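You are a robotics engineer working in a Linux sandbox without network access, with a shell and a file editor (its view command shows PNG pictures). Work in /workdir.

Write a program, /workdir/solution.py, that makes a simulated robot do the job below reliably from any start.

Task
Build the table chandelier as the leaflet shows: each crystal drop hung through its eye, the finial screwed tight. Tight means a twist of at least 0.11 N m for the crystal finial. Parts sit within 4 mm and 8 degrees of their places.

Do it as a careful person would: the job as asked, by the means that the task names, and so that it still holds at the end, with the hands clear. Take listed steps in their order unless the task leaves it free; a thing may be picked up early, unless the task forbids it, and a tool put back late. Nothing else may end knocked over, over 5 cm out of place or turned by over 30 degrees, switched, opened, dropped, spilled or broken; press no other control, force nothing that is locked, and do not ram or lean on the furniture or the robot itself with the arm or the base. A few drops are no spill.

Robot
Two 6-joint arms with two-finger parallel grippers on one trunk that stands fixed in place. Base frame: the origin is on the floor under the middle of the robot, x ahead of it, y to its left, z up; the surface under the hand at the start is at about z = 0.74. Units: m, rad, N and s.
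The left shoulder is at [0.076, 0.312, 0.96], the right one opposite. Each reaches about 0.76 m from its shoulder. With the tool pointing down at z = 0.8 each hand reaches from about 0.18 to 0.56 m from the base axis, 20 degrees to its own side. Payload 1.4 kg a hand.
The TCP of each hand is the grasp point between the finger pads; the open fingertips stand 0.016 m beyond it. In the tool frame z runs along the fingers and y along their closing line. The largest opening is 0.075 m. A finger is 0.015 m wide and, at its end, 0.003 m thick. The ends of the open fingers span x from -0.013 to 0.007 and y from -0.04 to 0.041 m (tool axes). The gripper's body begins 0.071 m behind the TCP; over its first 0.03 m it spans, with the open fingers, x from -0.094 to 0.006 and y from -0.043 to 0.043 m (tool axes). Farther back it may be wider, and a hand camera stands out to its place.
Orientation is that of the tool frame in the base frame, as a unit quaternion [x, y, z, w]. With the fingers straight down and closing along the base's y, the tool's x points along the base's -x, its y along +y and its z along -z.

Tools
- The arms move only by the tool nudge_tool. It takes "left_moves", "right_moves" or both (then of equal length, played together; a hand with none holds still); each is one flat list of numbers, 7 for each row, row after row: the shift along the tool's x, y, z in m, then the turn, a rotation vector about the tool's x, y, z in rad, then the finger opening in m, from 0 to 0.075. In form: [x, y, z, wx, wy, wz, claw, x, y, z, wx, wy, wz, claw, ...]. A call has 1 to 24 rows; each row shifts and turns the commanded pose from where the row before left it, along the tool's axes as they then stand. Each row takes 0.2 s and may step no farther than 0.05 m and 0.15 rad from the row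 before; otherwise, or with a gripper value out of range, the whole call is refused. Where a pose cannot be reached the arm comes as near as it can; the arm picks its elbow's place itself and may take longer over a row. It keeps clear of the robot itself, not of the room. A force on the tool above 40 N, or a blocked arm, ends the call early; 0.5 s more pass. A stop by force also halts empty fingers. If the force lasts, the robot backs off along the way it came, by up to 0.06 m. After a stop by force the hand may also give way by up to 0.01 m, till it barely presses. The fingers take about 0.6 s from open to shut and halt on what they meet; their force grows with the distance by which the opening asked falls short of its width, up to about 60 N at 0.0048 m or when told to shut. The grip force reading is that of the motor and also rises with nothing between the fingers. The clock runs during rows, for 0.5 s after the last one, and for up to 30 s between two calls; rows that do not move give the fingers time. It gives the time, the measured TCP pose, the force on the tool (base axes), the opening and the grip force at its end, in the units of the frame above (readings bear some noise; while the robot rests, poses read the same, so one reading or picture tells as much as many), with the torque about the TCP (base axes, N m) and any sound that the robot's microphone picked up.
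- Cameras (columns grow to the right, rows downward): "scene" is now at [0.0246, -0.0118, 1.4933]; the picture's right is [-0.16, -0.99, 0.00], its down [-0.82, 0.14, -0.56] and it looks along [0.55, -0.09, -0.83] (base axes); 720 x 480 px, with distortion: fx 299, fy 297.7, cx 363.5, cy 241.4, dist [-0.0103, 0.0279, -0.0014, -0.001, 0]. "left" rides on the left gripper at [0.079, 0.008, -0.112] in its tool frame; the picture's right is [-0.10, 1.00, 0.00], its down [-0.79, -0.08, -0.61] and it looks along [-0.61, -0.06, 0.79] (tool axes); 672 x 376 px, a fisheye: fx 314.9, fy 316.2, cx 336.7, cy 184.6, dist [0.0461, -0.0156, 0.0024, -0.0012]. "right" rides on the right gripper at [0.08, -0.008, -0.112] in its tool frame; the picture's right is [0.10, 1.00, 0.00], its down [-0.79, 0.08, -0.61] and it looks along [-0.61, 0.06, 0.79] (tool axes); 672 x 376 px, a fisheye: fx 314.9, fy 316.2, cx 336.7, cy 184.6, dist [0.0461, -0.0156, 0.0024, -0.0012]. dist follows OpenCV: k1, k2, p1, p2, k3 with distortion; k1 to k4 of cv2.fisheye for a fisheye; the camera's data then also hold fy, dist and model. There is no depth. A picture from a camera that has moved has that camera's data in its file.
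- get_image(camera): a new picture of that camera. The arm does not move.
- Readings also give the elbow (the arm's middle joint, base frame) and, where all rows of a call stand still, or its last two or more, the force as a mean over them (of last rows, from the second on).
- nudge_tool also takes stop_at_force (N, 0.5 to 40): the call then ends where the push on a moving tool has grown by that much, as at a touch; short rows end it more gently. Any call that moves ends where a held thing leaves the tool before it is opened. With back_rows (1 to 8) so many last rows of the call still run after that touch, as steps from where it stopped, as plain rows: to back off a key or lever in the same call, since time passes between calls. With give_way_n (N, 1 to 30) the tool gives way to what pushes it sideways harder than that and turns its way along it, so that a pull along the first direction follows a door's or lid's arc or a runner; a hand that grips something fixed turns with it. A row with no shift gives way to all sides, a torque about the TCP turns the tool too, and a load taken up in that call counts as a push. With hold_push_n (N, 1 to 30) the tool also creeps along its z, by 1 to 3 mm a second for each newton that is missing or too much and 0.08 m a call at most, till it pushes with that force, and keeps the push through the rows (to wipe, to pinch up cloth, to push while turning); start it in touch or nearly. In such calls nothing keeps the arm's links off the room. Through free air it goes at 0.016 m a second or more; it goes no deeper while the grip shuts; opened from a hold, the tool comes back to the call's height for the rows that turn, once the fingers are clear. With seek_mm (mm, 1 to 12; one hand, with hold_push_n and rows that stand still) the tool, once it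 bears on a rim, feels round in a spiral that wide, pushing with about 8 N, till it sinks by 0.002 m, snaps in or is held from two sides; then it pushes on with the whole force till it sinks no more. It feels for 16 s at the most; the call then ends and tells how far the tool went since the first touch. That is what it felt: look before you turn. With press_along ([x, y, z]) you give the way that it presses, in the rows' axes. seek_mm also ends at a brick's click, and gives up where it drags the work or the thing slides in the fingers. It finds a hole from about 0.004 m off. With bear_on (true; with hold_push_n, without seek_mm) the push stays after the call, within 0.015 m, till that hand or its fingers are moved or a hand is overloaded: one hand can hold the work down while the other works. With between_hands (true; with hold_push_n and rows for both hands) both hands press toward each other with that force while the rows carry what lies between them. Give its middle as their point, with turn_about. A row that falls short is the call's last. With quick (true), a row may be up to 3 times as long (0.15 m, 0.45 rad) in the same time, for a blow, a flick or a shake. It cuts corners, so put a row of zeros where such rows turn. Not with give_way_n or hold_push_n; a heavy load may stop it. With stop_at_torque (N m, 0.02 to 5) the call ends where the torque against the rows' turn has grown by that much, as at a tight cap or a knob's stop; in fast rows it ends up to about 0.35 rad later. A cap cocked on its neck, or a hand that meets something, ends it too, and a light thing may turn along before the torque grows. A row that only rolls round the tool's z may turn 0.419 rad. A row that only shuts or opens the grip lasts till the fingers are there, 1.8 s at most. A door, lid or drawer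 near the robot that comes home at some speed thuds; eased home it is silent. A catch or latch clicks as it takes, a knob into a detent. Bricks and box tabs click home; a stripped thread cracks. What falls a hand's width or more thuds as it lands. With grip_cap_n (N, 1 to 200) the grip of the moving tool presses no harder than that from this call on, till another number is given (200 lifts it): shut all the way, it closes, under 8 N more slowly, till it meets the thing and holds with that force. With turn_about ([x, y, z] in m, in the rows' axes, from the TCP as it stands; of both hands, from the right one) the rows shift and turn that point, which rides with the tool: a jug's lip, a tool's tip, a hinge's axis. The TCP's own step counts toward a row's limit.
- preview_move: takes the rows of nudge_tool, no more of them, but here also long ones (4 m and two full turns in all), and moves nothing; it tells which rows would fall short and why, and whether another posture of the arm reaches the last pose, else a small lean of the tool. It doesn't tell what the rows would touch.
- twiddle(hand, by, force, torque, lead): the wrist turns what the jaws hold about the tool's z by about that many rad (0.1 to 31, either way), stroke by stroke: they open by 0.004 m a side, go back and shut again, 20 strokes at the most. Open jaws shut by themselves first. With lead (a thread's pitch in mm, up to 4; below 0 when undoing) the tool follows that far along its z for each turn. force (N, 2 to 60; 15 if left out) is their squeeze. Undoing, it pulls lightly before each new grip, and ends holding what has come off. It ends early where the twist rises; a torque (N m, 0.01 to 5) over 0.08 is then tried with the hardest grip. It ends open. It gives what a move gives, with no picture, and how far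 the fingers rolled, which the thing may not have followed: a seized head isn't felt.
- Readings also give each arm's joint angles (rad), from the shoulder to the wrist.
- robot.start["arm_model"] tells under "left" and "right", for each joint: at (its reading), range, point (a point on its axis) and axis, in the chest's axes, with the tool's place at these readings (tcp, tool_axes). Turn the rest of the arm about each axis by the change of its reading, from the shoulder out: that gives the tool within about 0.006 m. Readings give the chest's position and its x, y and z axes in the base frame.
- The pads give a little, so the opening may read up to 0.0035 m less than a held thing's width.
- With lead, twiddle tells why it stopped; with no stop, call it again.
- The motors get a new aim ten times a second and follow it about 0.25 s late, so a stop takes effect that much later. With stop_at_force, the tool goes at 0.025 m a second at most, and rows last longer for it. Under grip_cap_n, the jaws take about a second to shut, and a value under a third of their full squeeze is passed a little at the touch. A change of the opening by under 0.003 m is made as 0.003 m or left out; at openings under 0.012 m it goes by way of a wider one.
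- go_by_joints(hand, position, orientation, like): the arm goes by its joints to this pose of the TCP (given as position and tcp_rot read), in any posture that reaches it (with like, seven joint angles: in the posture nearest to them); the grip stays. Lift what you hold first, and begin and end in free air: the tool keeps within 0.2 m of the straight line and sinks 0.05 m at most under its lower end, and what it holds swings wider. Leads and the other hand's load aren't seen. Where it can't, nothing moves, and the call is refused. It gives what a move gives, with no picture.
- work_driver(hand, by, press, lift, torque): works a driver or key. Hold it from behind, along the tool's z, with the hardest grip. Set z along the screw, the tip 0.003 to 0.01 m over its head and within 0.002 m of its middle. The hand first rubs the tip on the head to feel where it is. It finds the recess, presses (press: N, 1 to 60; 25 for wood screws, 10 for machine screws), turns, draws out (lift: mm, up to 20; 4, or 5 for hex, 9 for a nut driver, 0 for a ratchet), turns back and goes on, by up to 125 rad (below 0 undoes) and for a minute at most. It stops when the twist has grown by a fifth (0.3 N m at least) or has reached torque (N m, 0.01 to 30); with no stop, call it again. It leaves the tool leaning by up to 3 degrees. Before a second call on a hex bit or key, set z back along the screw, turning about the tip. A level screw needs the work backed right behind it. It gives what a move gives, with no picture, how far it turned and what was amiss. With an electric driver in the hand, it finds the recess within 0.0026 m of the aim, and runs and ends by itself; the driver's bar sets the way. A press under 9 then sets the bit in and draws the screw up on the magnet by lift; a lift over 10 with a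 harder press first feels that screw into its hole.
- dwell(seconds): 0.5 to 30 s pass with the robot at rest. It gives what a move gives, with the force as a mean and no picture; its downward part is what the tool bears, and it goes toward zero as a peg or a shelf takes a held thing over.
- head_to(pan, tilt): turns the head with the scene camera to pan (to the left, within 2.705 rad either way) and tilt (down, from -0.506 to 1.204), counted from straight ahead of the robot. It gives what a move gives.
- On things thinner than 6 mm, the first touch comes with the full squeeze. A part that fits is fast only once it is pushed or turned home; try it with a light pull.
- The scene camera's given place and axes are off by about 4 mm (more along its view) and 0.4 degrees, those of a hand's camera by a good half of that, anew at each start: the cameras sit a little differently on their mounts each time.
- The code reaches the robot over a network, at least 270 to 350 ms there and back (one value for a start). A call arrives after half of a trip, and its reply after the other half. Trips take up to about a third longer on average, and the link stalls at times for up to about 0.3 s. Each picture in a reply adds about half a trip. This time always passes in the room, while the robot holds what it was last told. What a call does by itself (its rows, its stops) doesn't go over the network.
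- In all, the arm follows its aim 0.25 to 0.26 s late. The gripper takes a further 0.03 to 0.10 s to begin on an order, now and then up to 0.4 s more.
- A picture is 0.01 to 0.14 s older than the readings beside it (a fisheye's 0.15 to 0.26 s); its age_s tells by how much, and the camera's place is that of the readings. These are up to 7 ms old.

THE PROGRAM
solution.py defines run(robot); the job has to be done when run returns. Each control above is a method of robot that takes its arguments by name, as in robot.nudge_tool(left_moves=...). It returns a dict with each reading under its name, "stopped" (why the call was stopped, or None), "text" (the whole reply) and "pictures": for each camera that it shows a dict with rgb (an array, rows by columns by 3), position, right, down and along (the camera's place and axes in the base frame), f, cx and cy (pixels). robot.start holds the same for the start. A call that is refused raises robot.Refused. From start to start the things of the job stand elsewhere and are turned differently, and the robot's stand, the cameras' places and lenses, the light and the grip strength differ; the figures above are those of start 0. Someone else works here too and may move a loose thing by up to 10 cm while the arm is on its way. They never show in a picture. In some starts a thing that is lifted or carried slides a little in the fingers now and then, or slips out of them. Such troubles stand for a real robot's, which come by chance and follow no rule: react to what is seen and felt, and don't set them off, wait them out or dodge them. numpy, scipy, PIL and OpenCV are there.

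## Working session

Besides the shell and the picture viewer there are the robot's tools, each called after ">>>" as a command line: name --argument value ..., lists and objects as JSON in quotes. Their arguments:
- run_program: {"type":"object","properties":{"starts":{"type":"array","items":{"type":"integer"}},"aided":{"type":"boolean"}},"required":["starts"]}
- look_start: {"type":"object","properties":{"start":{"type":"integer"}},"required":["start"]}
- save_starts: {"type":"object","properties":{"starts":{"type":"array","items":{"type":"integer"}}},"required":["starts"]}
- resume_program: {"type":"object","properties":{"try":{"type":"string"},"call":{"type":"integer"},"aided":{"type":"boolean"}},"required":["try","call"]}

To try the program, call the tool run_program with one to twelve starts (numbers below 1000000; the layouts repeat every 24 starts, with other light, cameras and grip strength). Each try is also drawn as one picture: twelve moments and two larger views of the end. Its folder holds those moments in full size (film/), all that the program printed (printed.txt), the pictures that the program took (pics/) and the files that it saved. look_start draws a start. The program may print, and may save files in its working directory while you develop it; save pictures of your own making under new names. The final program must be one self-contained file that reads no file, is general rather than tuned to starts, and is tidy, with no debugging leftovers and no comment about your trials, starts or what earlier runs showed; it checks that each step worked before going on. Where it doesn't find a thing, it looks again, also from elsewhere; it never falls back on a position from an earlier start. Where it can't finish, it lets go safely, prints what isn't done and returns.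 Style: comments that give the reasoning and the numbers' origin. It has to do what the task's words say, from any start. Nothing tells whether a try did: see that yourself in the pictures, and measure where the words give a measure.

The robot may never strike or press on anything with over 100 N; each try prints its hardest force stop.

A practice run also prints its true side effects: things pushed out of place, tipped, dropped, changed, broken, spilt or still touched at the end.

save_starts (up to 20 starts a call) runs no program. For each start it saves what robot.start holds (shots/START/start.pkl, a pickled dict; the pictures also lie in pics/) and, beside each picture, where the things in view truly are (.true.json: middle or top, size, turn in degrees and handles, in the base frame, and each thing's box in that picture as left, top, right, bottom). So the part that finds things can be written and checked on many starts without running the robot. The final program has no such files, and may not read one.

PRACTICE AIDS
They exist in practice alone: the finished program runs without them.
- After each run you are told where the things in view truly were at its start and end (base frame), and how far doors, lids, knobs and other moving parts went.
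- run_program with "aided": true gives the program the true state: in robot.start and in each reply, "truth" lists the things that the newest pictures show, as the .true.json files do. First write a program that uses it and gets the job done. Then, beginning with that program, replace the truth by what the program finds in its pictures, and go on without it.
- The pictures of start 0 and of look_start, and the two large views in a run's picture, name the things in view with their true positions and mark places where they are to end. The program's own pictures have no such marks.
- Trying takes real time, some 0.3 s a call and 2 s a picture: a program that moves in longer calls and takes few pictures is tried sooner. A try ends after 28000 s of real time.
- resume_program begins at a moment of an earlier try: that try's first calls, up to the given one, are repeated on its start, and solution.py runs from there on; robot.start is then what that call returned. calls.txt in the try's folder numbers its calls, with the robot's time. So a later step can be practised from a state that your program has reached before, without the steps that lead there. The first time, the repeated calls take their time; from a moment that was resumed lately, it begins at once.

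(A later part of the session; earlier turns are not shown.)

```bash
cd /workdir; cat src/30_vision.py src/40_belief.py
```

```text
# ---------------------------------------------------------------------------
# Seeing: a thing's outline is drawn from its parts, looked for in the picture
# over a grid of poses, and then fitted to the picture's edges.
# ---------------------------------------------------------------------------

# The colour measure that falls across the outline of each stuff, going outward.
# Outlines of other stuffs are sought as any edge of colour or brightness.
ANY, YELLOW, MAGENTA = range(3)
SHOWS_IN = {"gold": YELLOW, "wood": YELLOW, "pink": MAGENTA, "purple": MAGENTA}


def sample(image, pixels):
    """Interpolated values at an (n, m, 2) array of pixels; 0 outside the image."""
    return cv2.remap(image, pixels.astype(np.float32), None, cv2.INTER_LINEAR)


class Picture:
    def __init__(self, data, camera=None):
        self.focal = np.array([data["f"], data["fy"]])
        self.centre = np.array([data["cx"], data["cy"]])
        self.dist, self.fisheye = data["dist"], data["model"] == "fisheye"
        self.camera = camera if camera is not None else pose(
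            data["position"], Rotation.from_matrix(np.c_[data["right"], data["down"], data["along"]]).as_matrix())
        self.rgb = data["rgb"].astype(np.float32)
        red, green, blue = cv2.split(self.rgb)
        # Colour measures are taken relative to the brightness, so that shade and
        # gleam change them little; the 70 keeps dark places from counting too much.
        light = ((red + green + blue) / 3 + 70) * 0.75
        self.measures = {ANY: 0.6 * np.log(self.rgb + 25),
                         YELLOW: ((red + green) / 2 - blue) / light,
                         MAGENTA: 1.5 * ((red + blue) / 2 - green) / light}
        self.clear = np.zeros(red.shape, np.uint8)      # 1 where the gripper hides nothing
        self.clear[4:-4, 4:-4] = 1
        self.fields = {}

    @property
    def eye(self):
        return self.camera[:3, 3]

    def project(self, points):
        x, y, z = np.moveaxis((points - self.eye) @ self.camera[:3, :3], -1, 0)
        k = self.dist
        if self.fisheye:
            r = np.hypot(x, y) + 1e-9
            a = np.arctan2(r, z)
            s = a * a
            gain = a * (1 + s * (k[0] + s * (k[1] + s * (k[2] + s * k[3])))) / r
            x, y = x * gain, y * gain
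        else:
            x, y = np.clip([x, y] / np.maximum(z, 1e-3), -2, 2)
            s = x * x + y * y
            gain = 1 + s * (k[0] + s * (k[1] + s * k[4]))
            x, y = (x * gain + 2 * k[2] * x * y + k[3] * (s + 2 * x * x),
                    y * gain + 2 * k[3] * x * y + k[2] * (s + 2 * y * y))
        return np.stack([x, y], -1) * self.focal + self.centre

    def across(self, points, outward):
        """Pixels of outline points, the outward direction there, and pixels per metre along it."""
        pixels = self.project(points)
        step = (self.project(points + 1e-4 * outward) - pixels) / 1e-4
        return pixels, unit(step), norm(step)

    def look_up(self, image, pixels):
        column, row = np.moveaxis(np.rint(pixels).astype(np.intp), -1, 0)
        return image[np.clip(row, 0, image.shape[0] - 1), np.clip(column, 0, image.shape[1] - 1)]

    def hide(self, parts, T, margin=3):
        cover = np.zeros_like(self.clear)
        for part in parts:
            paint(cover, [self.project(silhouette(part, T, self)[0])], 1)
        self.clear[cv2.dilate(cover, np.ones((2 * margin + 1,) * 2, np.uint8)) > 0] = 0

    def field(self, measure, blur):
        """The edges' directions as complex numbers of size up to 1, so that a faint
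        edge counts nearly as much as a strong one. Edges that may go either way
        have their angle doubled: clutter then adds up to nothing for them too."""
        if (measure, blur) not in self.fields:
            smooth = cv2.GaussianBlur(self.measures[measure], (0, 0), max(0.7, 0.6 * blur))
            slope = -(cv2.Sobel(smooth, -1, 1, 0) + 1j * cv2.Sobel(smooth, -1, 0, 1)) / 8
            if measure == ANY:
                field = (slope ** 2).sum(2) / ((np.abs(slope) ** 2).sum(2) + (0.02 / blur) ** 2)
            else:
                field = slope / np.hypot(np.abs(slope), 0.08 / blur)
            field = field * self.clear
            self.fields[measure, blur] = cv2.GaussianBlur(field.real, (0, 0), 0.4 * blur) \
                + 1j * cv2.GaussianBlur(field.imag, (0, 0), 0.4 * blur)
        return self.fields[measure, blur]


def paint(image, loops, value):
    cv2.fillPoly(image, [np.rint(8 * loop).astype(np.int32) for loop in loops if len(loop)], value, shift=3)


def silhouette(part, T, picture, spacing=3.0):
    """Points round a part's outline, `spacing` pixels apart, and the outward directions."""
    points = carry(T @ part.at, part.points) - picture.eye
    middle = points.mean(0)
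    flat = points @ turn_between(Z, middle)
    hull = cv2.convexHull((flat[:, :2] / np.maximum(flat[:, 2:], 1e-3)).astype(np.float32), returnPoints=False).ravel()
    loop = points[np.r_[hull, hull[0]]]
    along = np.r_[0, np.cumsum(norm(np.diff(unit(loop), axis=0)))]
    count = max(8, int(along[-1] * picture.focal[0] / spacing))
    where = np.interp((np.arange(count) + 0.5) * along[-1] / count, along, np.arange(len(loop)))
    first = np.minimum(where.astype(int), len(hull) - 1)
    side = loop[first + 1] - loop[first]
    points = loop[first] + (where - first)[:, None] * side
    outward = unit(np.cross(points, side))
    return points + picture.eye, outward * -np.sign(outward @ middle)[:, None]


def opening_outline(part, T, picture, spacing=3.0):
    """The same for what is seen through a ring: the near half of its hole's upper
    edge and the far half of its lower edge, as far as neither hides the other."""
    T = T @ part.at
    eye, height = carry(inverse(T), picture.eye), 2 * part.half[2] - 0.7 * MM      # the hole is chamfered
    overlap = height * norm(eye[:2]) / max(eye[2], 1e-6) / (2 * part.hole)
    if overlap > 0.7:
        return np.empty((0, 3)), np.empty((0, 3))
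    count = max(3, int(2 * np.arccos(overlap) * part.hole * picture.focal[0] / norm(eye) / spacing))
    arc = radial(np.arctan2(eye[1], eye[0]) + np.arccos(overlap) * np.linspace(-1, 1, count + 2)[1:-1])
    points = np.vstack([part.hole * arc + height * Z, -part.hole * arc])
    inward = unit(np.cross(points - eye, np.cross(Z, points)))
    inward *= -np.sign(np.sum(inward[:, :2] * points[:, :2], 1))[:, None]
    return carry(T, points), inward @ T[:3, :3].T


class Outline:
    """The stretches of a thing's outline that should show in a picture, in the
    thing's frame. All parts, with those of `others` (pairs of parts and pose),
    are painted from far to near; a stretch counts where nothing covers it and
    what lies behind it is of another colour."""

    def __init__(self, picture, parts, T, others=(), spacing=3.0):
        drawn = [(part, T, True) for part in parts]
        drawn += [(part, where, False) for more, where in others for part in more]
        # Along a ray, what is nearer the camera's height is nearer the camera.
        ways = np.array([carry(where @ part.at, part.middle) for part, where, _ in drawn]) - picture.eye
        drawn = [drawn[k] for k in np.argsort(-np.abs(ways[:, 2]) - 0.1 * norm(ways))]
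        layers, stuffs, found = np.zeros(picture.clear.shape, np.int16), [""], []
        for part, where, own in drawn:
            loops = [silhouette(part, where, picture, spacing)]
            if part.hole:
                loops.append(opening_outline(part, where, picture, spacing))
            if part.stuff != "glass" or own and part.trust:
                paint(layers, [picture.project(points) for points, _ in loops], len(stuffs))
            if own and part.trust:
                found += [np.c_[points, outward, np.tile([len(stuffs), SHOWS_IN.get(part.stuff, ANY), part.trust],
                                                         (len(points), 1))] for points, outward in loops]
            stuffs.append(str(SHOWS_IN.get(part.stuff, part.stuff)))
        found, stuffs = np.vstack(found), np.array(stuffs)
        layer = found[:, 6].astype(int)
        pixels, normals, _ = picture.across(found[:, :3], found[:, 3:6])
        inside, outside = (picture.look_up(layers, pixels + step * normals) for step in (-1.5, 2.0))
        found = found[(inside <= layer) & (outside <= layer) & ((stuffs[outside] != stuffs[layer]) | (outside == layer))]
        self.points, self.outward = carry(inverse(T), found[:, :3]), found[:, 3:6] @ T[:3, :3]
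        self.measure, self.trust = found[:, 7].astype(int), found[:, 8]

    def at(self, T):
        return carry(T, self.points), self.outward @ T[:3, :3].T

    def scores(self, picture, T, shifts, blur, most=120):
        """How well the picture's edges bear the outline out (1: fully) for each shift."""
        points, outward = self.at(T)
        chosen = np.unique(np.linspace(0, len(points) - 1, min(most, len(points))).astype(int))
        total = np.zeros(len(shifts))
        for measure in np.unique(self.measure[chosen]):
            some = chosen[self.measure[chosen] == measure]
            pixels, normals, _ = picture.across(points[some] + shifts[:, None], outward[some])
            direction = (normals[..., 0] - 1j * normals[..., 1]) ** (2 if measure == ANY else 1)
            total += (picture.look_up(picture.field(measure, blur), pixels) * direction).real.sum(1)
        return total / max(len(chosen), 1)

    def edges(self, picture, T, reach):
        """For each point: how many pixels outward the best edge within `reach` lies, its
        strength, how the point's pixel goes with a change of pose, and whether it's in view."""
        points, outward = self.at(T)
        pixels, normals, scale = picture.across(points, outward)
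        steps = np.arange(-reach - 1.5, reach + 1.6, 0.5)
        lines = pixels[:, None] + steps[:, None] * normals[:, None]
        falls = np.zeros((len(points), len(steps) - 4))
        for measure in np.unique(self.measure):
            values = sample(picture.measures[measure], lines[self.measure == measure])
            fall = values[:, :-4] - values[:, 4:]
            falls[self.measure == measure] = norm(fall) if measure == ANY else fall
        steps = steps[3:-3]
        before, here, after = falls[:, :-2], falls[:, 1:-1], falls[:, 2:]
        peaks = np.where((here >= before) & (here > after), here, 0)
        best = np.arange(len(points)), np.argmax(peaks * np.exp(-0.4 * (steps / reach) ** 2), 1)
        fine = 0.25 * (before - after)[best] / np.minimum((before - 2 * here + after)[best], -1e-6)
        offsets = steps[best[1]] + np.clip(fine, -0.25, 0.25)
        in_view = picture.look_up(picture.clear, pixels) > 0
        slopes = scale[:, None] * np.c_[outward, np.cross(points - T[:3, 3], outward)]
        return offsets, np.maximum(peaks[best], 0), slopes, in_view


class Fit:
    """The pose that best agrees with the picture's edges and with what was known
    before (`expected`, with covariance `doubt`), begun from `start`.
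    `share` is the part of the outline in view that has an edge within a pixel."""

    def __init__(self, picture, parts, expected, doubt, start=None, others=(), reaches=(4, 2.5, 1.5, 1.5)):
        self.pose, self.doubt = expected if start is None else start, doubt
        self.share = self.count = 0
        # A seventh unknown: blur makes all of an outline look up to half a pixel fatter or thinner.
        known = np.zeros((7, 7))
        known[:6, :6], known[6, 6] = np.linalg.inv(doubt), 1 / 0.4 ** 2
        for round_, reach in enumerate(reaches):
            if round_ < 2:
                self.outline = Outline(picture, parts, self.pose, others)
            if len(self.outline.points) < 6:
                return
            offsets, strength, slopes, in_view = self.outline.edges(picture, self.pose, reach)
            slopes = np.c_[slopes, np.ones(len(slopes))]
            sure = in_view * self.outline.trust * np.clip(strength / 0.15, 0, 1) ** 2
            # An edge is good to a third of a pixel; neighbours err alike, so that all
            # together count as no more than some thirty independent ones.
            sure = sure / 0.33 ** 2 / max(3, sure.sum() / 30)
            off = np.r_[change_between(expected, self.pose), 0]
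            change = np.zeros(7)
            for width in np.geomspace(reach, 0.35 * reach, 4):
                weights = sure / (1 + ((offsets - slopes @ change) / width) ** 2) ** 2
                normal = known + slopes.T @ (weights[:, None] * slopes)
                change = np.linalg.solve(normal, slopes.T @ (weights * offsets) - known @ off)
            self.pose, self.doubt = changed(self.pose, change[:6]), np.linalg.inv(normal)[:6, :6]
        agreed = in_view & (strength > 0.05) & (np.abs(offsets - slopes @ change) < 1)
        self.count, self.share = agreed.sum(), agreed.sum() / max(in_view.sum(), 1)


def grid(reach, step):
    """Level shifts, `step` apart, within `reach` (one number, or one for x and one for y)."""
    xs, ys = (step * np.arange(-int(r / step), int(r / step) + 1) for r in np.broadcast_to(reach, 2))
    return np.stack(np.meshgrid(xs, ys, [0.0]), -1).reshape(-1, 3)


def search(picture, parts, poses, shifts, step, keep=1, apart=0.02):
    """The best of all `poses` moved by all `shifts` (which lie `step` apart), as a list
    of up to `keep` pairs of score and pose, no two nearer than `apart`."""
    blur = max(1.0, round(1.4 * step * picture.focal[0] / norm(poses[0][:3, 3] - picture.eye)) / 2)
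    scores = np.array([Outline(picture, parts, T).scores(picture, T, shifts, blur) for T in poses])
    which, scores, best = scores.argmax(0), scores.max(0), []
    while len(best) < keep and scores.max() > 0:
        k = scores.argmax()
        best.append((scores[k], shifted(poses[which[k]], shifts[k])))
        scores[norm(shifts - shifts[k]) < apart] = 0
    return best


def locate(picture, parts, expected, doubt, others=()):
    """Fit a thing that is known roughly. Where the doubt spans more pixels than
    a fit pulls in, it is first searched for across the view, at several
    distances and turns, and the best three finds are fitted."""
    way = expected[:3, 3] - picture.eye
    axes = turn_between(Z, way)
    sideways, upways, depth = np.sqrt(np.diag(axes.T @ doubt[:3, :3] @ axes))
    step = 2.5 * norm(way) / picture.focal[0]
    size = max(norm(carry(part.at, part.middle)[:2]) for part in parts)
    swing = np.sqrt(doubt[5, 5]) * size
    if max(sideways, upways, swing) < step / 2:
        return Fit(picture, parts, expected, doubt, others=others)
    depths = grid([min(1.5 * depth, 0.03), 0], 0.05 * norm(way))[:, 0]
    yaws = grid([2.5 * swing, 0], 1.5 * step)[:, 0] / max(size, step)
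    shifts = grid(np.minimum(3.5 * np.array([sideways, upways]), 0.06), step) @ axes.T
    finds = [find for d in depths for yaw in yaws for find in
             search(picture, parts, [changed(expected, np.r_[d * unit(way), yaw * Z])], shifts, step)]
    finds = sorted(finds, key=lambda find: -find[0])[:3] or [(0, expected)]
    return max((Fit(picture, parts, expected, doubt, start, others, (6, 4, 2.5, 1.5, 1.5)) for _, start in finds),
               key=lambda fit: fit.count * fit.share)


def spread(shift, turn_):
    """A covariance from the standard deviations of a shift (mm) and a turn (degrees)."""
    return np.diag(np.r_[np.broadcast_to(shift, 3) * MM, np.broadcast_to(turn_, 3) * DEG] ** 2)


# ---------------------------------------------------------------------------
# Knowing where things are. The arms' readings are off by millimetres and
# degrees, so one Kalman filter estimates each arm's errors together with the
# things' poses, and every picture improves both.
# ---------------------------------------------------------------------------

class Belief:
    def __init__(self):
        self.values, self.doubt = np.zeros(0), np.zeros((0, 0))

    def add(self, deviations, values=0.0):
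        """New unknowns with these standard deviations; returns their indices."""
        known, count = len(self.values), len(deviations)
        self.values = np.r_[self.values, np.broadcast_to(values, count)]
        self.doubt = np.pad(self.doubt, (0, count))
        self.doubt[known:, known:] = np.diag(np.square(deviations))
        return np.arange(known, known + count)

    def fade(self, indices, kept, doubt):
        """Keep only a share of these unknowns, and add new doubt about them."""
        self.values[indices] *= kept
        self.doubt[indices] *= kept
        self.doubt[:, indices] *= kept
        self.doubt[np.ix_(indices, indices)] += doubt

    def measure(self, slopes, surprise, deviation):
        """Take in that `slopes @ values` was found `surprise` larger than believed."""
        shared = self.doubt @ slopes
        gain = shared / (slopes @ shared + deviation ** 2)
        self.values += gain * surprise
        self.doubt -= np.outer(gain, shared)


class ArmModel:
    """Where an arm's tool and camera truly are at given readings. A joint's true
    angle is its reading, plus an offset, plus sag under the arm's weight, less
    its backlash in the direction it last went, plus a remainder that is only
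    valid near the present posture."""

    DRIFT = 0.0015      # rad: the size of that remainder
    STEP = 0.0006       # rad: readings come in steps of 0.1 degrees

    def __init__(self, name, start, belief):
        self.name, self.belief = name, belief
        self.linkage = Linkage(start["arm_model"][name], np.array(start["chest position"]))
        self.side = 1 if name == "left" else -1
        # The camera's nominal place and axes on the gripper, from the robot's description.
        self.nominal_mount = pose(mm(79.5, 7.9 * self.side, -112), Rotation.from_euler(
            "ZYZ", [180 + 5.6 * self.side, 37.73, -90], degrees=True).as_matrix())
        self.offset = belief.add([0.02, 0.02, 0.02, 0.05, 0.04, 0.05])
        self.sag = belief.add([1e-5, 0.0015, 0.002, 0.008, 0.01, 1e-5], [0, 0.0008, 0.0008, 0.004, 0, 0])
        self.backlash = belief.add(np.full(6, 0.0008), [0.0017, 0.0015, 0.0005, 0.0007, 0.001, 0.0011])
        self.remainder = belief.add(np.full(6, self.DRIFT))
        self.mount_error = belief.add(np.r_[mm(2, 2, 3), np.full(3, 0.25 * DEG)])
        self.base_error = belief.add(np.r_[mm(12, 6, 6), 0.005, 0.007, 1e-5])
        self.q = self.linkage.angles(start[name + "_joint angles"])
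        self.last_way = np.zeros(6)     # -1 to 1: where each joint stands within its backlash

    def moved_to(self, q):
        self.last_way = self.way_after(self.last_way, q - self.q)
        kept = np.exp(-norm(q - self.q) / 0.6)
        self.belief.fade(self.remainder, kept, (1 - kept ** 2) * self.DRIFT ** 2 * np.eye(6))
        self.q = q

    @staticmethod
    def way_after(way, step):
        return np.clip(way + step / 0.003, -1, 1)

    def errors(self, q, way):
        v = self.belief.values
        return v[self.offset] + v[self.sag] * self.linkage.weight_torques(q) - v[self.backlash] * way + v[self.remainder]

    def solve(self, T):
        """True joint angles for a true tool pose, and the room that the readings then have."""
        q, room = self.linkage.solve(inverse(self.stand) @ T)
        read = q - self.belief.values[self.offset]
        return q, min(room, (read - self.linkage.limits[:, 0]).min(), (self.linkage.limits[:, 1] - read).min())

    def frames(self):
        T, points, axes = self.linkage.forward(self.q + self.errors(self.q, self.last_way))
        stand = self.stand
        return stand @ T, carry(stand, points), axes @ stand[:3, :3].T

    @property
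    def stand(self):
        """How the whole arm stands off its nominal place."""
        return changed(pose(self.linkage.base), self.belief.values[self.base_error]) @ pose(-self.linkage.base)

    @property
    def tool(self):
        return self.frames()[0]

    @property
    def mount(self):
        error = self.belief.values[self.mount_error]
        return self.nominal_mount @ pose(error[:3], turn(error[3:]))

    @property
    def camera(self):
        return self.tool @ self.mount

    def slopes(self, place, of_arm=True):
        """How a frame at `place` that rides on the camera changes with each unknown."""
        T, points, axes = self.frames()
        camera = T @ self.mount
        slopes, R = np.zeros((6, len(self.belief.values))), camera[:3, :3]
        slopes[:, self.mount_error] = np.block([[R, np.cross(R.T, place - camera[:3, 3]).T], [0 * R, R]])
        if of_arm:
            joints = np.c_[np.cross(axes, place - points), axes].T
            slopes[:, self.offset] = slopes[:, self.remainder] = joints
            slopes[:, self.sag] = joints * self.linkage.weight_torques(self.q)
            slopes[:, self.backlash] = -joints * self.last_way
            slopes[:, self.base_error] = np.eye(6)
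            slopes[:3, self.base_error[3:]] = np.cross(np.eye(3), place - points[0]).T
        return slopes


class Thing:
    """A rigid thing whose pose is among the belief's unknowns."""

    def __init__(self, name, parts, belief, symmetry=2 * np.pi):
        self.name, self.parts, self.belief = name, parts, belief
        self.symmetry = symmetry        # the turn after which it looks the same; 0 if it is round
        self.error = belief.add(np.ones(6))
        self.guess = None               # None while its place is unknown or it is in a hand
        self.base = None                # the thing that it rests on and moves with

    @property
    def pose(self):
        return changed(self.guess, self.belief.values[self.error])

    @property
    def place(self):
        return self.pose[:3, 3]

    def put(self, T, doubt, base=None):
        """Believe it to be at T; on a base it shares that one's doubt besides."""
        self.guess, self.base = T, base
        self.belief.fade(self.error, 0.0, doubt)
        if base is not None:
            link, known = self.follows(base), self.belief.doubt
            shared = link @ known[base.error]
            known[self.error] += shared
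            known[:, self.error] += shared.T
            known[np.ix_(self.error, self.error)] += shared[:, base.error] @ link.T

    def follows(self, base):
        """How its pose changes with that of a base that carries it."""
        return np.block([[np.eye(3), np.cross(np.eye(3), self.place - base.place).T], [np.zeros((3, 3)), np.eye(3)]])

    def shake(self, doubt, riders=()):
        """It may have been moved this much, and its riders with it."""
        things = [self, *riders]
        links = np.vstack([thing.follows(self) for thing in things])
        self.belief.fade(np.concatenate([thing.error for thing in things]), 1.0, links @ doubt @ links.T)


class Sighting:
    """What the belief expects of a thing in an arm's picture, and the way to
    take in what was found there."""

    def __init__(self, arm, thing):
        self.arm, self.thing = arm, thing
        self.expected = self.seen_pose()
        slopes = -arm.slopes(self.expected[:3, 3], of_arm=thing is not None)
        if thing is not None:
            slopes[:, thing.error] = np.eye(6)
        self.shared = arm.belief.doubt @ slopes.T
        self.explained = slopes @ self.shared
        joints = slopes[:, arm.offset]
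        self.doubt = self.explained + arm.STEP ** 2 * joints @ joints.T + spread(0.1, 0.03)

    def seen_pose(self):
        """With no thing, the sighting is of the arm's own fingers."""
        return self.arm.tool if self.thing is None else self.thing.pose

    def take_in(self, fit):
        belief, weight = self.arm.belief, np.linalg.inv(self.doubt)
        gain = self.shared @ weight
        aim = changed(self.expected, self.explained @ weight @ change_between(self.expected, fit.pose))
        aim = inverse(self.arm.camera) @ aim
        for _ in range(3):      # the first corrections are too large for one linear step
            belief.values += gain @ change_between(self.seen_pose(), self.arm.camera @ aim)
        belief.doubt -= gain @ (self.doubt - fit.doubt) @ gain.T
        belief.doubt = (belief.doubt + belief.doubt.T) / 2
```

```bash
cd /workdir; cat src/50_hand.py src/60_workshop.py
```

```text
# ---------------------------------------------------------------------------
# Moving an arm. Its joints are soft and stick, so each is led by as much as its
# friction holds it back, and the readings at the end of each move teach how
# much that is.
# ---------------------------------------------------------------------------

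class Trouble(Exception):
    """A step did not go as planned."""


class Lost(Trouble):
    def __init__(self, thing):
        super().__init__(f"the {thing.name} is not where it was believed to be")
        self.thing = thing


def surface(parts, spacing):
    """Points all over these parts, about `spacing` apart, their corners included."""
    corners, found = [], []
    for part in parts:
        points = carry(part.at, part.points)
        (corners if len(points) <= 8 else found).append(points)
        for a, b, c in points[ConvexHull(points).simplices]:
            steps = np.linspace(0, 1, int(2 * max(norm(b - a), norm(c - a)) / spacing) + 2)
            u, v = (w[np.add.outer(steps, steps) < 1.0001] for w in np.meshgrid(steps, steps))
            found.append(a + np.outer(u, b - a) + np.outer(v, c - a))
    found = np.vstack(found)
    return np.vstack([*corners, found[np.unique(np.floor(found / spacing), axis=0, return_index=True)[1]]])


def eased(path, lengths, per_row):
    """Rows along a path of joint angles, starting and ending slowly, at most `per_row` of its length each."""
    along = np.r_[0, np.cumsum(lengths)]
    times = np.linspace(0, 1, max(2, int(np.ceil(1.5 * along[-1] / per_row))) + 1)
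    return np.transpose([np.interp(along[-1] * times ** 2 * (3 - 2 * times), along, joint) for joint in path.T])


class Load:
    """What a hand holds: a thing and its riders, its pose in the tool's frame, and how it is held."""

    def __init__(self, things, parts, grip, hold):
        self.things, self.thing, self.parts, self.grip, self.hold = things, things[0], parts, grip, hold
        self.points = surface(parts, 6 * MM)


class Drive(Belief):
    """By how much each joint's command has to lead it, in rad: a bias, its friction
    in the way it goes, and the sag under a load. The first values were measured."""

    STIFFNESS = np.array([80, 80, 80, 10, 10, 10])      # N m a rad
    SAG = np.array([0, 0.5, 0.6, 0, 7, 0]) * 1e-3       # rad for each N m of the arm's own weight
    BINDING = np.array([0, 1.6, 1.1, 4, 0, 0]) * 1e-3   # rad more of friction for each N m that a joint bears

    def __init__(self, linkage):
        super().__init__()
        self.linkage = linkage
        self.bias = self.add(np.full(6, 0.0015))
        self.friction = self.add(np.full(6, 0.0015), np.array([5.5, 8.5, 6.2, 8, 10, 8.5]) * 1e-3)
        self.weight = self.add([0.0])

    def bear(self, newtons):
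        self.fade(self.weight, 0.0, [[(0.1 * newtons) ** 2]])
        self.values[self.weight] = newtons

    def jacobian(self, q):
        T, points, axes = self.linkage.forward(q)
        return np.c_[np.cross(axes, T[:3, 3] - points), axes].T

    def scatter(self, q):
        """Each move misses by 0.7 mm at the tool and 0.0015 rad in each joint. These are the joints' shares of it."""
        return np.c_[0.7 * MM * np.linalg.inv(self.jacobian(q))[:, :3], 0.0015 * np.eye(6)]

    def slopes(self, q, way):
        return np.c_[np.eye(6), np.diag(way), self.jacobian(q)[2] / self.STIFFNESS]

    def lead(self, q, way):
        own, slopes = self.linkage.weight_torques(q), self.slopes(q, way)
        borne = own + self.values[self.weight] * slopes[:, -1] * self.STIFFNESS
        return slopes @ self.values - self.SAG * own + self.BINDING * np.abs(borne) * way

    def learn(self, q, way, short, moved, last_step):
        """A joint that stayed put tells something only if it was led enough to move; one that came in fast, little."""
        self.fade(self.bias, 1.0, 0.0002 ** 2 * np.eye(6))
        before, deviations = self.values.copy(), np.hypot(norm(self.scatter(q)), 0.1 * last_step)
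        for k, slopes in enumerate(self.slopes(q, way)):
            if way[k] and (moved[k] or short[k] * way[k] > 0):
                self.measure(slopes, np.clip(short[k], -0.02, 0.02) - slopes @ (self.values - before), deviations[k])


class Hand(ArmModel):
    OPEN = 0.075
    ROWS = 24               # at most, in one call
    LAG = np.array([0, 0, 0, 0.7, 0.7, 0.6])     # rows by which the wrist's joints trail the others
    FINGER_POINTS = surface(gripper_parts(0, 1)[-3:], 6 * MM)
    BODY_POINTS = surface(gripper_parts(0, 1)[:2] + CAMERA_PARTS + [FINGER_RACKS], 9 * MM)

    def __init__(self, name, robot, belief):
        super().__init__(name, robot.start, belief)
        self.robot, self.load, self.drive = robot, None, Drive(self.linkage)
        self.reply = robot.start
        self.command = self.read_pose()
        self.claw = self.OPEN

    @property
    def opening(self):
        return self.reply[self.name + "_gripper_width"]

    @property
    def true_q(self):
        return self.q + self.errors(self.q, self.last_way)

    @property
    def held(self):
        """The pose of its load."""
        return self.tool @ self.load.grip

    def read_pose(self):
        return pose(self.reply[self.name + "_position"], Rotation.from_quat(self.reply[self.name + "_tcp_rot"]).as_matrix())

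    def read(self, reply, by_way_of=()):
        """Take in a reply. The readings planned on the way tell which way each joint last went."""
        self.reply = reply
        q = self.linkage.angles(reply[self.name + "_joint angles"])
        for k, planned in enumerate(by_way_of):
            self.moved_to(planned + (q - by_way_of[-1]) * k / len(by_way_of))
        self.moved_to(q)

    def anchor(self):
        """Rows are steps from the commanded pose, which no reading tells. Where it
        is in doubt, it is set anew to where the hand stands."""
        self.command = self.read_pose()
        self.read(self.robot.go_by_joints(hand=self.name, position=self.command[:3, 3].tolist(),
                                          orientation=Rotation.from_matrix(self.command[:3, :3]).as_quat().tolist(),
                                          like=self.reply[self.name + "_joint angles"]))

    def send(self, commands, by_way_of=(), **options):
        """Command these poses, one a row. The robot rounds rows to four decimals, so the same is done here."""
        rows = []
        for T in commands:
            before, change = self.command, change_between(self.command, T)
            count = int(max(norm(change[:3]) / 0.048, norm(change[3:]) / 0.145)) + 1
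            for k in range(1, count + 1):
                step = change_between(np.eye(4), inverse(self.command) @ changed(before, change * k / count)).round(4)
                self.command = self.command @ changed(np.eye(4), step)
                rows.append([*step, self.claw])
        for first in range(0, len(rows), self.ROWS):
            moves = np.ravel(rows[first:first + self.ROWS]).tolist()
            reply = self.robot.nudge_tool(**{self.name + "_moves": moves}, **options)
            if reply["stopped"] or "out of reach" in reply["text"]:
                self.read(reply)
                self.drive.bear(0)
                self.anchor()
                raise Trouble(f"the {self.name} arm was stopped: {reply['stopped'] or 'out of reach'}")
        self.read(reply, by_way_of)

    def follow(self, path, learn=True):
        """Go through these true joint angles, one a row, the first being the present ones."""
        path, start = np.vstack([path, path[-1], path[-1]]), self.q
        lash, way, readings, commands = self.last_way, np.zeros(6), [], []
        idle = np.ptp(path, axis=0) < self.STEP
        for before, q, after in zip(np.vstack([path[0], path]), path, path[1:]):
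            # The slack is taken up a row ahead, and a joint that stops stays led the way it went.
            step = np.where(idle, 0, after - q)
            way = np.where(np.abs(step) > 5e-5, np.sign(step), way)
            lash = np.where(way == 0, lash, way)
            readings.append(np.where(idle, self.q, q - self.errors(q, lash)))
            commands.append(readings[-1] + self.drive.lead(q, way) + self.LAG * (after - before) / 2)
        # The last row lets up, so that nothing creeps on while a picture is taken.
        commands += [commands[-1], readings[-1] + self.drive.lead(path[-1], 0 * way)]
        self.send([self.linkage.forward(q)[0] for q in commands], readings)
        if learn:
            self.drive.learn(self.q, way, readings[-1] - self.q, np.abs(self.q - start) > 0.002, path[-3] - path[-4])

    def rest(self):
        """Stop pressing on anything: aim at where the hand stands."""
        self.send([self.linkage.forward(self.q + self.drive.lead(self.q, np.zeros(6)))[0]])

    def lengths(self, path):
        """Of a path's steps, as the way of the tool plus 0.2 m for each rad that it turns."""
        poses = [self.linkage.forward(q)[0] for q in path]
        changes = np.array([change_between(a, b) for a, b in zip(poses, poses[1:])])
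        return np.hypot(norm(changes[:, :3]), 0.2 * norm(changes[:, 3:])) + 1e-9

    def run(self, path, speed, learn=True):
        """Along a dense path of true joint angles, at up to `speed` m a second."""
        lengths = self.lengths(path)
        # A way too long for one call is gone in pieces that each start and end slowly.
        pieces = int(1.5 * lengths.sum() / (0.2 * speed) / (self.ROWS - 6)) + 1
        ends = np.searchsorted(np.cumsum(lengths), np.arange(1, pieces) * lengths.sum() / pieces) + 1
        for first, last in zip([0, *ends], [*ends, len(lengths)]):
            self.follow(eased(path[first:last + 1], lengths[first:last], 0.2 * speed), learn)

    def line(self, start, end):
        """True joint angles along the straight way between two tool poses, or None if out of reach."""
        change = change_between(start, end)
        count = int(max(norm(change[:3]) / (8 * MM), norm(change[3:]) / 0.05)) + 2
        solved = [self.solve(changed(start, change * share)) for share in np.linspace(0, 1, count)]
        if min(room for _, room in solved[1:]) > 0.02:
            return np.array([q for q, _ in solved])

    def slide(self, T, speed=0.06, learn=True):
        """Go straight to a true pose."""
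        path = self.line(self.tool, T)
        if path is None:
            raise Trouble(f"a pose is out of the {self.name} arm's reach")
        self.run(path, speed, learn)

    def miss(self, T, point):
        """The shift that takes a point of the tool to where it would be at pose T, and
        the turn that is missing, as the shift which it causes 25 mm away."""
        tool = self.tool
        return np.r_[carry(T, point) - carry(tool, point), 0.025 * change_between(tool, T)[3:]]

    def off(self, T, point=(0, 0, 0)):
        return norm(self.miss(T, point))

    def settle(self, T, within=0.8 * MM, point=(0, 0, 0), upright=1.0, tries=6):
        """Correct what a move has missed. Each joint that moves adds its own scatter, so only
        those are moved that are worth it. `upright` is how much an error in height counts."""
        weights = np.array([1, 1, upright, 1, 1, 1])
        for _ in range(tries):
            miss = weights * self.miss(T, point)
            if norm(miss) <= within:
                return
            if norm(miss) > 6 * MM:
                self.slide(T)
                continue
            tool, points, axes = self.frames()
            effects = weights * np.c_[np.cross(axes, carry(tool, point) - points), 0.025 * axes]
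            options, scatter = [], self.drive.scatter(self.q)
            for chosen in np.array(list(product((0, 1), repeat=6))[1:]):
                some = chosen[:, None] * effects
                steps = np.linalg.solve(some @ some.T + 1e-4 * np.eye(6), some @ miss)
                options.append((norm(miss - steps @ some) ** 2 + np.sum((some.T @ scatter) ** 2), steps))
            left, steps = min(options, key=lambda option: option[0])
            if left > 0.8 * miss @ miss:
                return
            self.follow([self.true_q, self.true_q + steps])

    def set_claw(self, opening, force=None):
        self.claw = opening
        self.send([self.command] * (3 if force else 1), **({"grip_cap_n": force} if force else {}))

    def hull(self, opening, with_load=True):
        """Points on the gripper and its load in the tool's frame, and how much room each needs beyond the rest."""
        finger = self.FINGER_POINTS + opening / 2 * Y
        points = [finger, finger * [1, -1, 1], self.BODY_POINTS * [1, self.side, 1]]
        if self.load and with_load:
            points.append(carry(self.load.grip, self.load.points))
        extra = [np.clip(-0.08 * some[:, 2] - 1 * MM, 0, 8 * MM) * (k < 3) for k, some in enumerate(points)]
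        return np.vstack(points), np.concatenate(extra)

    def links(self):
        """The whole arm as an obstacle to the other one: parts in the base frame."""
        T, points, _ = self.frames()
        parts = [part.moved(T) for part in gripper_parts(self.opening, self.side) + CAMERA_PARTS]
        return parts + [block("dark", mm(-45, 45), mm(-45, 45), (-0.03, norm(b - a) + 0.03), pose(a, turn_between(Z, b - a)))
                        for a, b in zip(points[1:4], points[2:5])]


# ---------------------------------------------------------------------------
# The workshop: the things, looking at them, and ways that keep clear of them.
# ---------------------------------------------------------------------------

GOOD_SHARE = 0.6        # right fits bear out 0.7 of an outline or more, wrong ones little over half at best
WIDE_BERTH = 30 * MM    # more clearance than this is worth no detour


def on_table(shift, yaw):
    """The doubt about a thing that stands on something level (mm, degrees)."""
    return spread((shift, shift, 0.3), (0.05, 0.05, yaw))


def turned_doubt(doubt, R):
    both = np.kron(np.eye(2), R)
    return both @ doubt @ both.T


class Workshop:
    def __init__(self, robot):
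        self.robot, self.belief = robot, Belief()
        self.left, self.right = Hand("left", robot, self.belief), Hand("right", robot, self.belief)
        self.things = []
        self.foot = self.add("foot", foot_parts(yaw_known=False), 0)
        self.large_star = self.add("large star", star_parts([*EYES["pink"], *EYES["clear"]]), np.pi / 2)
        self.small_star = self.add("small star", star_parts(EYES["purple"]), np.pi / 2)
        self.spacer = self.add("spacer", spacer_parts(), 0)
        self.finial = self.add("finial", finial_parts(), 0)
        self.drops = {colour: [self.add(colour + " drop", drop_parts(colour), 0) for _ in RACK_HOLES] for colour in RACK_ROWS}
        self.rack = self.add("rack", rack_parts())
        self.mat = self.add("mat", mat_parts(), np.pi)
        self.leaflet = self.add("leaflet", leaflet_parts())
        self.table_edge = None

    def add(self, name, parts, *symmetry):
        self.things.append(Thing(name, parts, self.belief, *symmetry))
        return self.things[-1]

    def other(self, hand):
        return self.left if hand is self.right else self.right

    def placed(self, but=()):
        held = [thing for hand in (self.left, self.right) if hand.load for thing in hand.load.things]
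        return [thing for thing in self.things if thing.guess is not None and thing not in (*but, *held)]

    def riders(self, base):
        direct = [thing for thing in self.things if thing.base is base]
        return direct + [rider for thing in direct for rider in self.riders(thing)]

    def whole(self, thing):
        """Its parts and those of its riders, in its frame."""
        return thing.parts + [part.moved(inverse(thing.pose) @ rider.pose)
                              for rider in self.riders(thing) for part in rider.parts]

    def shake(self, thing, doubt):
        thing.shake(doubt, self.riders(thing))

    def relocate(self, thing, T, doubt):
        """It is now at T, and its riders have gone with it."""
        motion = T @ inverse(thing.pose)
        riders = [(rider, motion @ rider.pose) for rider in self.riders(thing)]
        thing.put(T, doubt)
        for rider, where in riders:
            rider.put(where, spread(0.5, 0.7), rider.base)

    # Looking with a hand's camera.

    def snap(self, hand):
        return Picture(self.robot.get_image(camera=hand.name)["pictures"][hand.name], hand.camera)

    def look(self, hand, *things):
        """Take a picture, improve the belief with these things, and return it and those that were seen."""
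        picture = self.snap(hand)
        picture.hide(gripper_parts(hand.opening, hand.side), hand.tool)
        return picture, [thing for thing in things if self.sight(hand, picture, thing)]

    def sight(self, hand, picture, thing):
        # The rack's wood is plain; it is the beads in it that show its place well.
        group = [thing, *self.riders(thing)] if thing is self.rack else [thing]
        others = [(other.parts, other.pose) for other in self.placed(group) if other not in (self.mat, self.leaflet)]
        if hand.load:
            others.append((hand.load.parts, hand.tool @ hand.load.grip))
        picture.camera = hand.camera
        sighting = Sighting(hand, thing)
        fit = locate(picture, self.whole(thing) if len(group) > 1 else thing.parts, sighting.expected, sighting.doubt, others)
        if fit.share < GOOD_SHARE or fit.count < max(10, 0.15 * len(fit.outline.points)):
            return False
        sighting.take_in(fit)
        picture.camera = hand.camera
        return True

    def see_fingers(self, hand):
        """The fingers' own outline tells how the camera sits on the gripper."""
        sighting = Sighting(hand, None)
        fit = locate(self.snap(hand), gripper_parts(hand.opening, hand.side), sighting.expected, sighting.doubt)
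        if fit.share >= GOOD_SHARE:
            sighting.take_in(fit)

    def viewpoints(self, hand, target, distance, yaw, pitch):
        """Tool poses that show a point in the free part of the picture beyond the
        fingertips, those nearest to the wish first. Yaw counts from the arm's own direction."""
        way = target - hand.linkage.base
        options = []
        for far, side, lean in product((0, -0.03, 0.03, -0.06, 0.06, 0.1), range(-90, 91, 15), range(-15, 61, 15)):
            R = attitude(np.arctan2(way[1], way[0]) + side * DEG, lean * DEG)
            T = pose(target - R @ ((distance + far) * unit([-0.4, 0, 1]) + hand.mount[:3, 3]), R)
            options.append((np.hypot(side - yaw, 2 * (lean - pitch)) + 500 * abs(far), T))
        return [T for _, T in sorted(options, key=lambda option: option[0])]

    def go_to_view(self, hand, target, distance=0.22, yaw=0, pitch=15):
        for T in self.viewpoints(hand, target, distance, yaw, pitch):
            if self.leeway(hand, [T]) >= WIDE_BERTH:
                return self.travel(hand, T)
        raise Trouble(f"the {hand.name} hand finds no place to look from")

    # Looking with the scene camera.

    def overview(self):
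        for hand in (self.left, self.right):
            self.park(hand)
        self.robot.head_to(pan=-0.1, tilt=0.95)
        return Picture(self.robot.get_image(camera="scene")["pictures"]["scene"])

    @staticmethod
    def scan(picture, parts, height, yaws, xs=(0.3, 0.78), ys=(-0.62, 0.58)):
        """The best fit of a thing that stands anywhere in this part of the table. It is
        gone through in tiles, as a thing's outline changes with the side it is seen from."""
        finds, step = [], 7 * MM
        for y in np.arange(ys[0] + 0.15, ys[1], 0.3):
            poses = [standing((np.mean(xs), y, height), yaw) for yaw in yaws]
            finds += search(picture, parts, poses, grid((np.ptp(xs) / 2, 0.155), step), step, keep=2)
        fits = [Fit(picture, parts, T, on_table(10, 6)) for _, T in sorted(finds, key=lambda find: -find[0])[:4]]
        return max(fits, key=lambda fit: fit.count * fit.share)

    @staticmethod
    def front_edge(picture, y, nearest_thing):
        """The x of the table's front edge near y: the sharpest change in a strip that ends before the things."""
        xs = np.arange(0.17, nearest_thing, 2 * MM)
        points = np.stack(np.meshgrid(xs, y + np.linspace(-0.06, 0.06, 13), [TABLE]), -1)[:, :, 0]
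        values = sample(picture.measures[ANY], picture.project(points))
        changes = np.median(norm(values[:, 4:] - values[:, :-4]), axis=0)
        return xs[2:-2][np.flatnonzero(changes > min(0.25, 0.7 * changes.max()))[-1]]

    # Keeping clear.

    def clearances(self, hand, path, opening=None, ignore=(), with_load=True):
        """For each posture, the least gap to the table, the things and the other arm, up to a wide berth."""
        points, extra = hand.hull(hand.opening if opening is None else opening, with_load)
        stand, along = hand.stand, np.linspace(2, 4, 9)
        cloud = []
        for q in path:
            T, joints, _ = hand.linkage.forward(q)
            forearm = np.transpose([np.interp(along, range(6), column) for column in joints.T])
            cloud.append(carry(stand, np.vstack([carry(T, points), forearm])))
        cloud, extra = np.vstack(cloud), np.tile(np.r_[extra, np.full(len(along), 45 * MM)], len(path))
        gaps = cloud[:, 2] - TABLE
        obstacles = [(thing.parts, thing.pose) for thing in self.placed(ignore)]
        obstacles += [(BODY_PARTS, np.eye(4)), (self.other(hand).links(), np.eye(4))]
        for parts, T in obstacles:
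            corners = carry(T, np.vstack([carry(part.at, part.points) for part in parts]))
            low, high = corners.min(0), corners.max(0)
            near = np.arange(len(cloud))
            for axis in (2, 1, 0):
                near = near[np.abs(cloud[near, axis] - (low + high)[axis] / 2) < (high - low)[axis] / 2 + WIDE_BERTH + extra[near]]
            if len(near):
                local = carry(inverse(T), cloud[near])
                gaps[near] = np.min([gaps[near], *(part.distance(local) for part in parts)], axis=0)
        return np.minimum((gaps - extra).reshape(len(path), -1).min(1), WIDE_BERTH)

    def leeway(self, hand, poses, *how, **more):
        """The least clearance over these tool poses; far below 0 if one is out of easy reach."""
        solved = [hand.solve(T) for T in poses]
        if min(room for _, room in solved) < 0.08:
            return -1.0
        return self.clearances(hand, [q for q, _ in solved], *how, **more).min()

    def raised(self, hand, q, by):
        """A posture with the tool higher up, and drawn in as far as the reach needs."""
        T = hand.stand @ hand.linkage.forward(q)[0]
        inward = unit((hand.linkage.base - T[:3, 3]) * [1, 1, 0])
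        for back in np.arange(0, 0.2, 0.02):
            higher, room = hand.solve(shifted(T, by * Z + back * inward))
            if room > 0.08:
                return higher
        return q

    def route(self, hand, goal):
        """A path by the joints, which cannot leave the reach: straight, or rising at either end
        or both, whichever is shortest when coming near anything counts as a long way round."""
        start, best, least = hand.true_q, None, np.inf
        tightest = min(self.clearances(hand, [start, goal]).min() - 1 * MM, 8 * MM)
        for up, down in sorted(product((0, 0.04, 0.09, 0.16, 0.24), repeat=2), key=sum):
            corners = np.array([start, self.raised(hand, start, up), self.raised(hand, goal, down), goal])
            path = np.vstack([np.linspace(a, b, int(np.abs(b - a).max() / 0.04) + 1, endpoint=False)
                              for a, b in zip(corners, corners[1:])] + [goal])
            lengths = hand.lengths(path)
            if lengths.sum() < least:
                gaps = self.clearances(hand, path)
                cost = lengths @ (1 + 30 * (1 - gaps[1:] / WIDE_BERTH) ** 2)
                if gaps.min() >= tightest and cost < least:
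                    best, least = path, cost
        return best

    def travel(self, hand, T, speed=0.25):
        goal, room = hand.solve(T)
        path = self.route(hand, goal) if room > 0.02 else None
        if path is None:
            raise Trouble(f"the {hand.name} hand finds no free way")
        hand.run(path, speed)

    def park(self, hand):
        """High up at its own side, where it hides nothing from the scene camera."""
        T = pose((0.22, 0.53 * hand.side, 1.0), attitude(45 * DEG * hand.side, 0))
        if hand.off(T) > 0.02:
            self.travel(hand, T)
```

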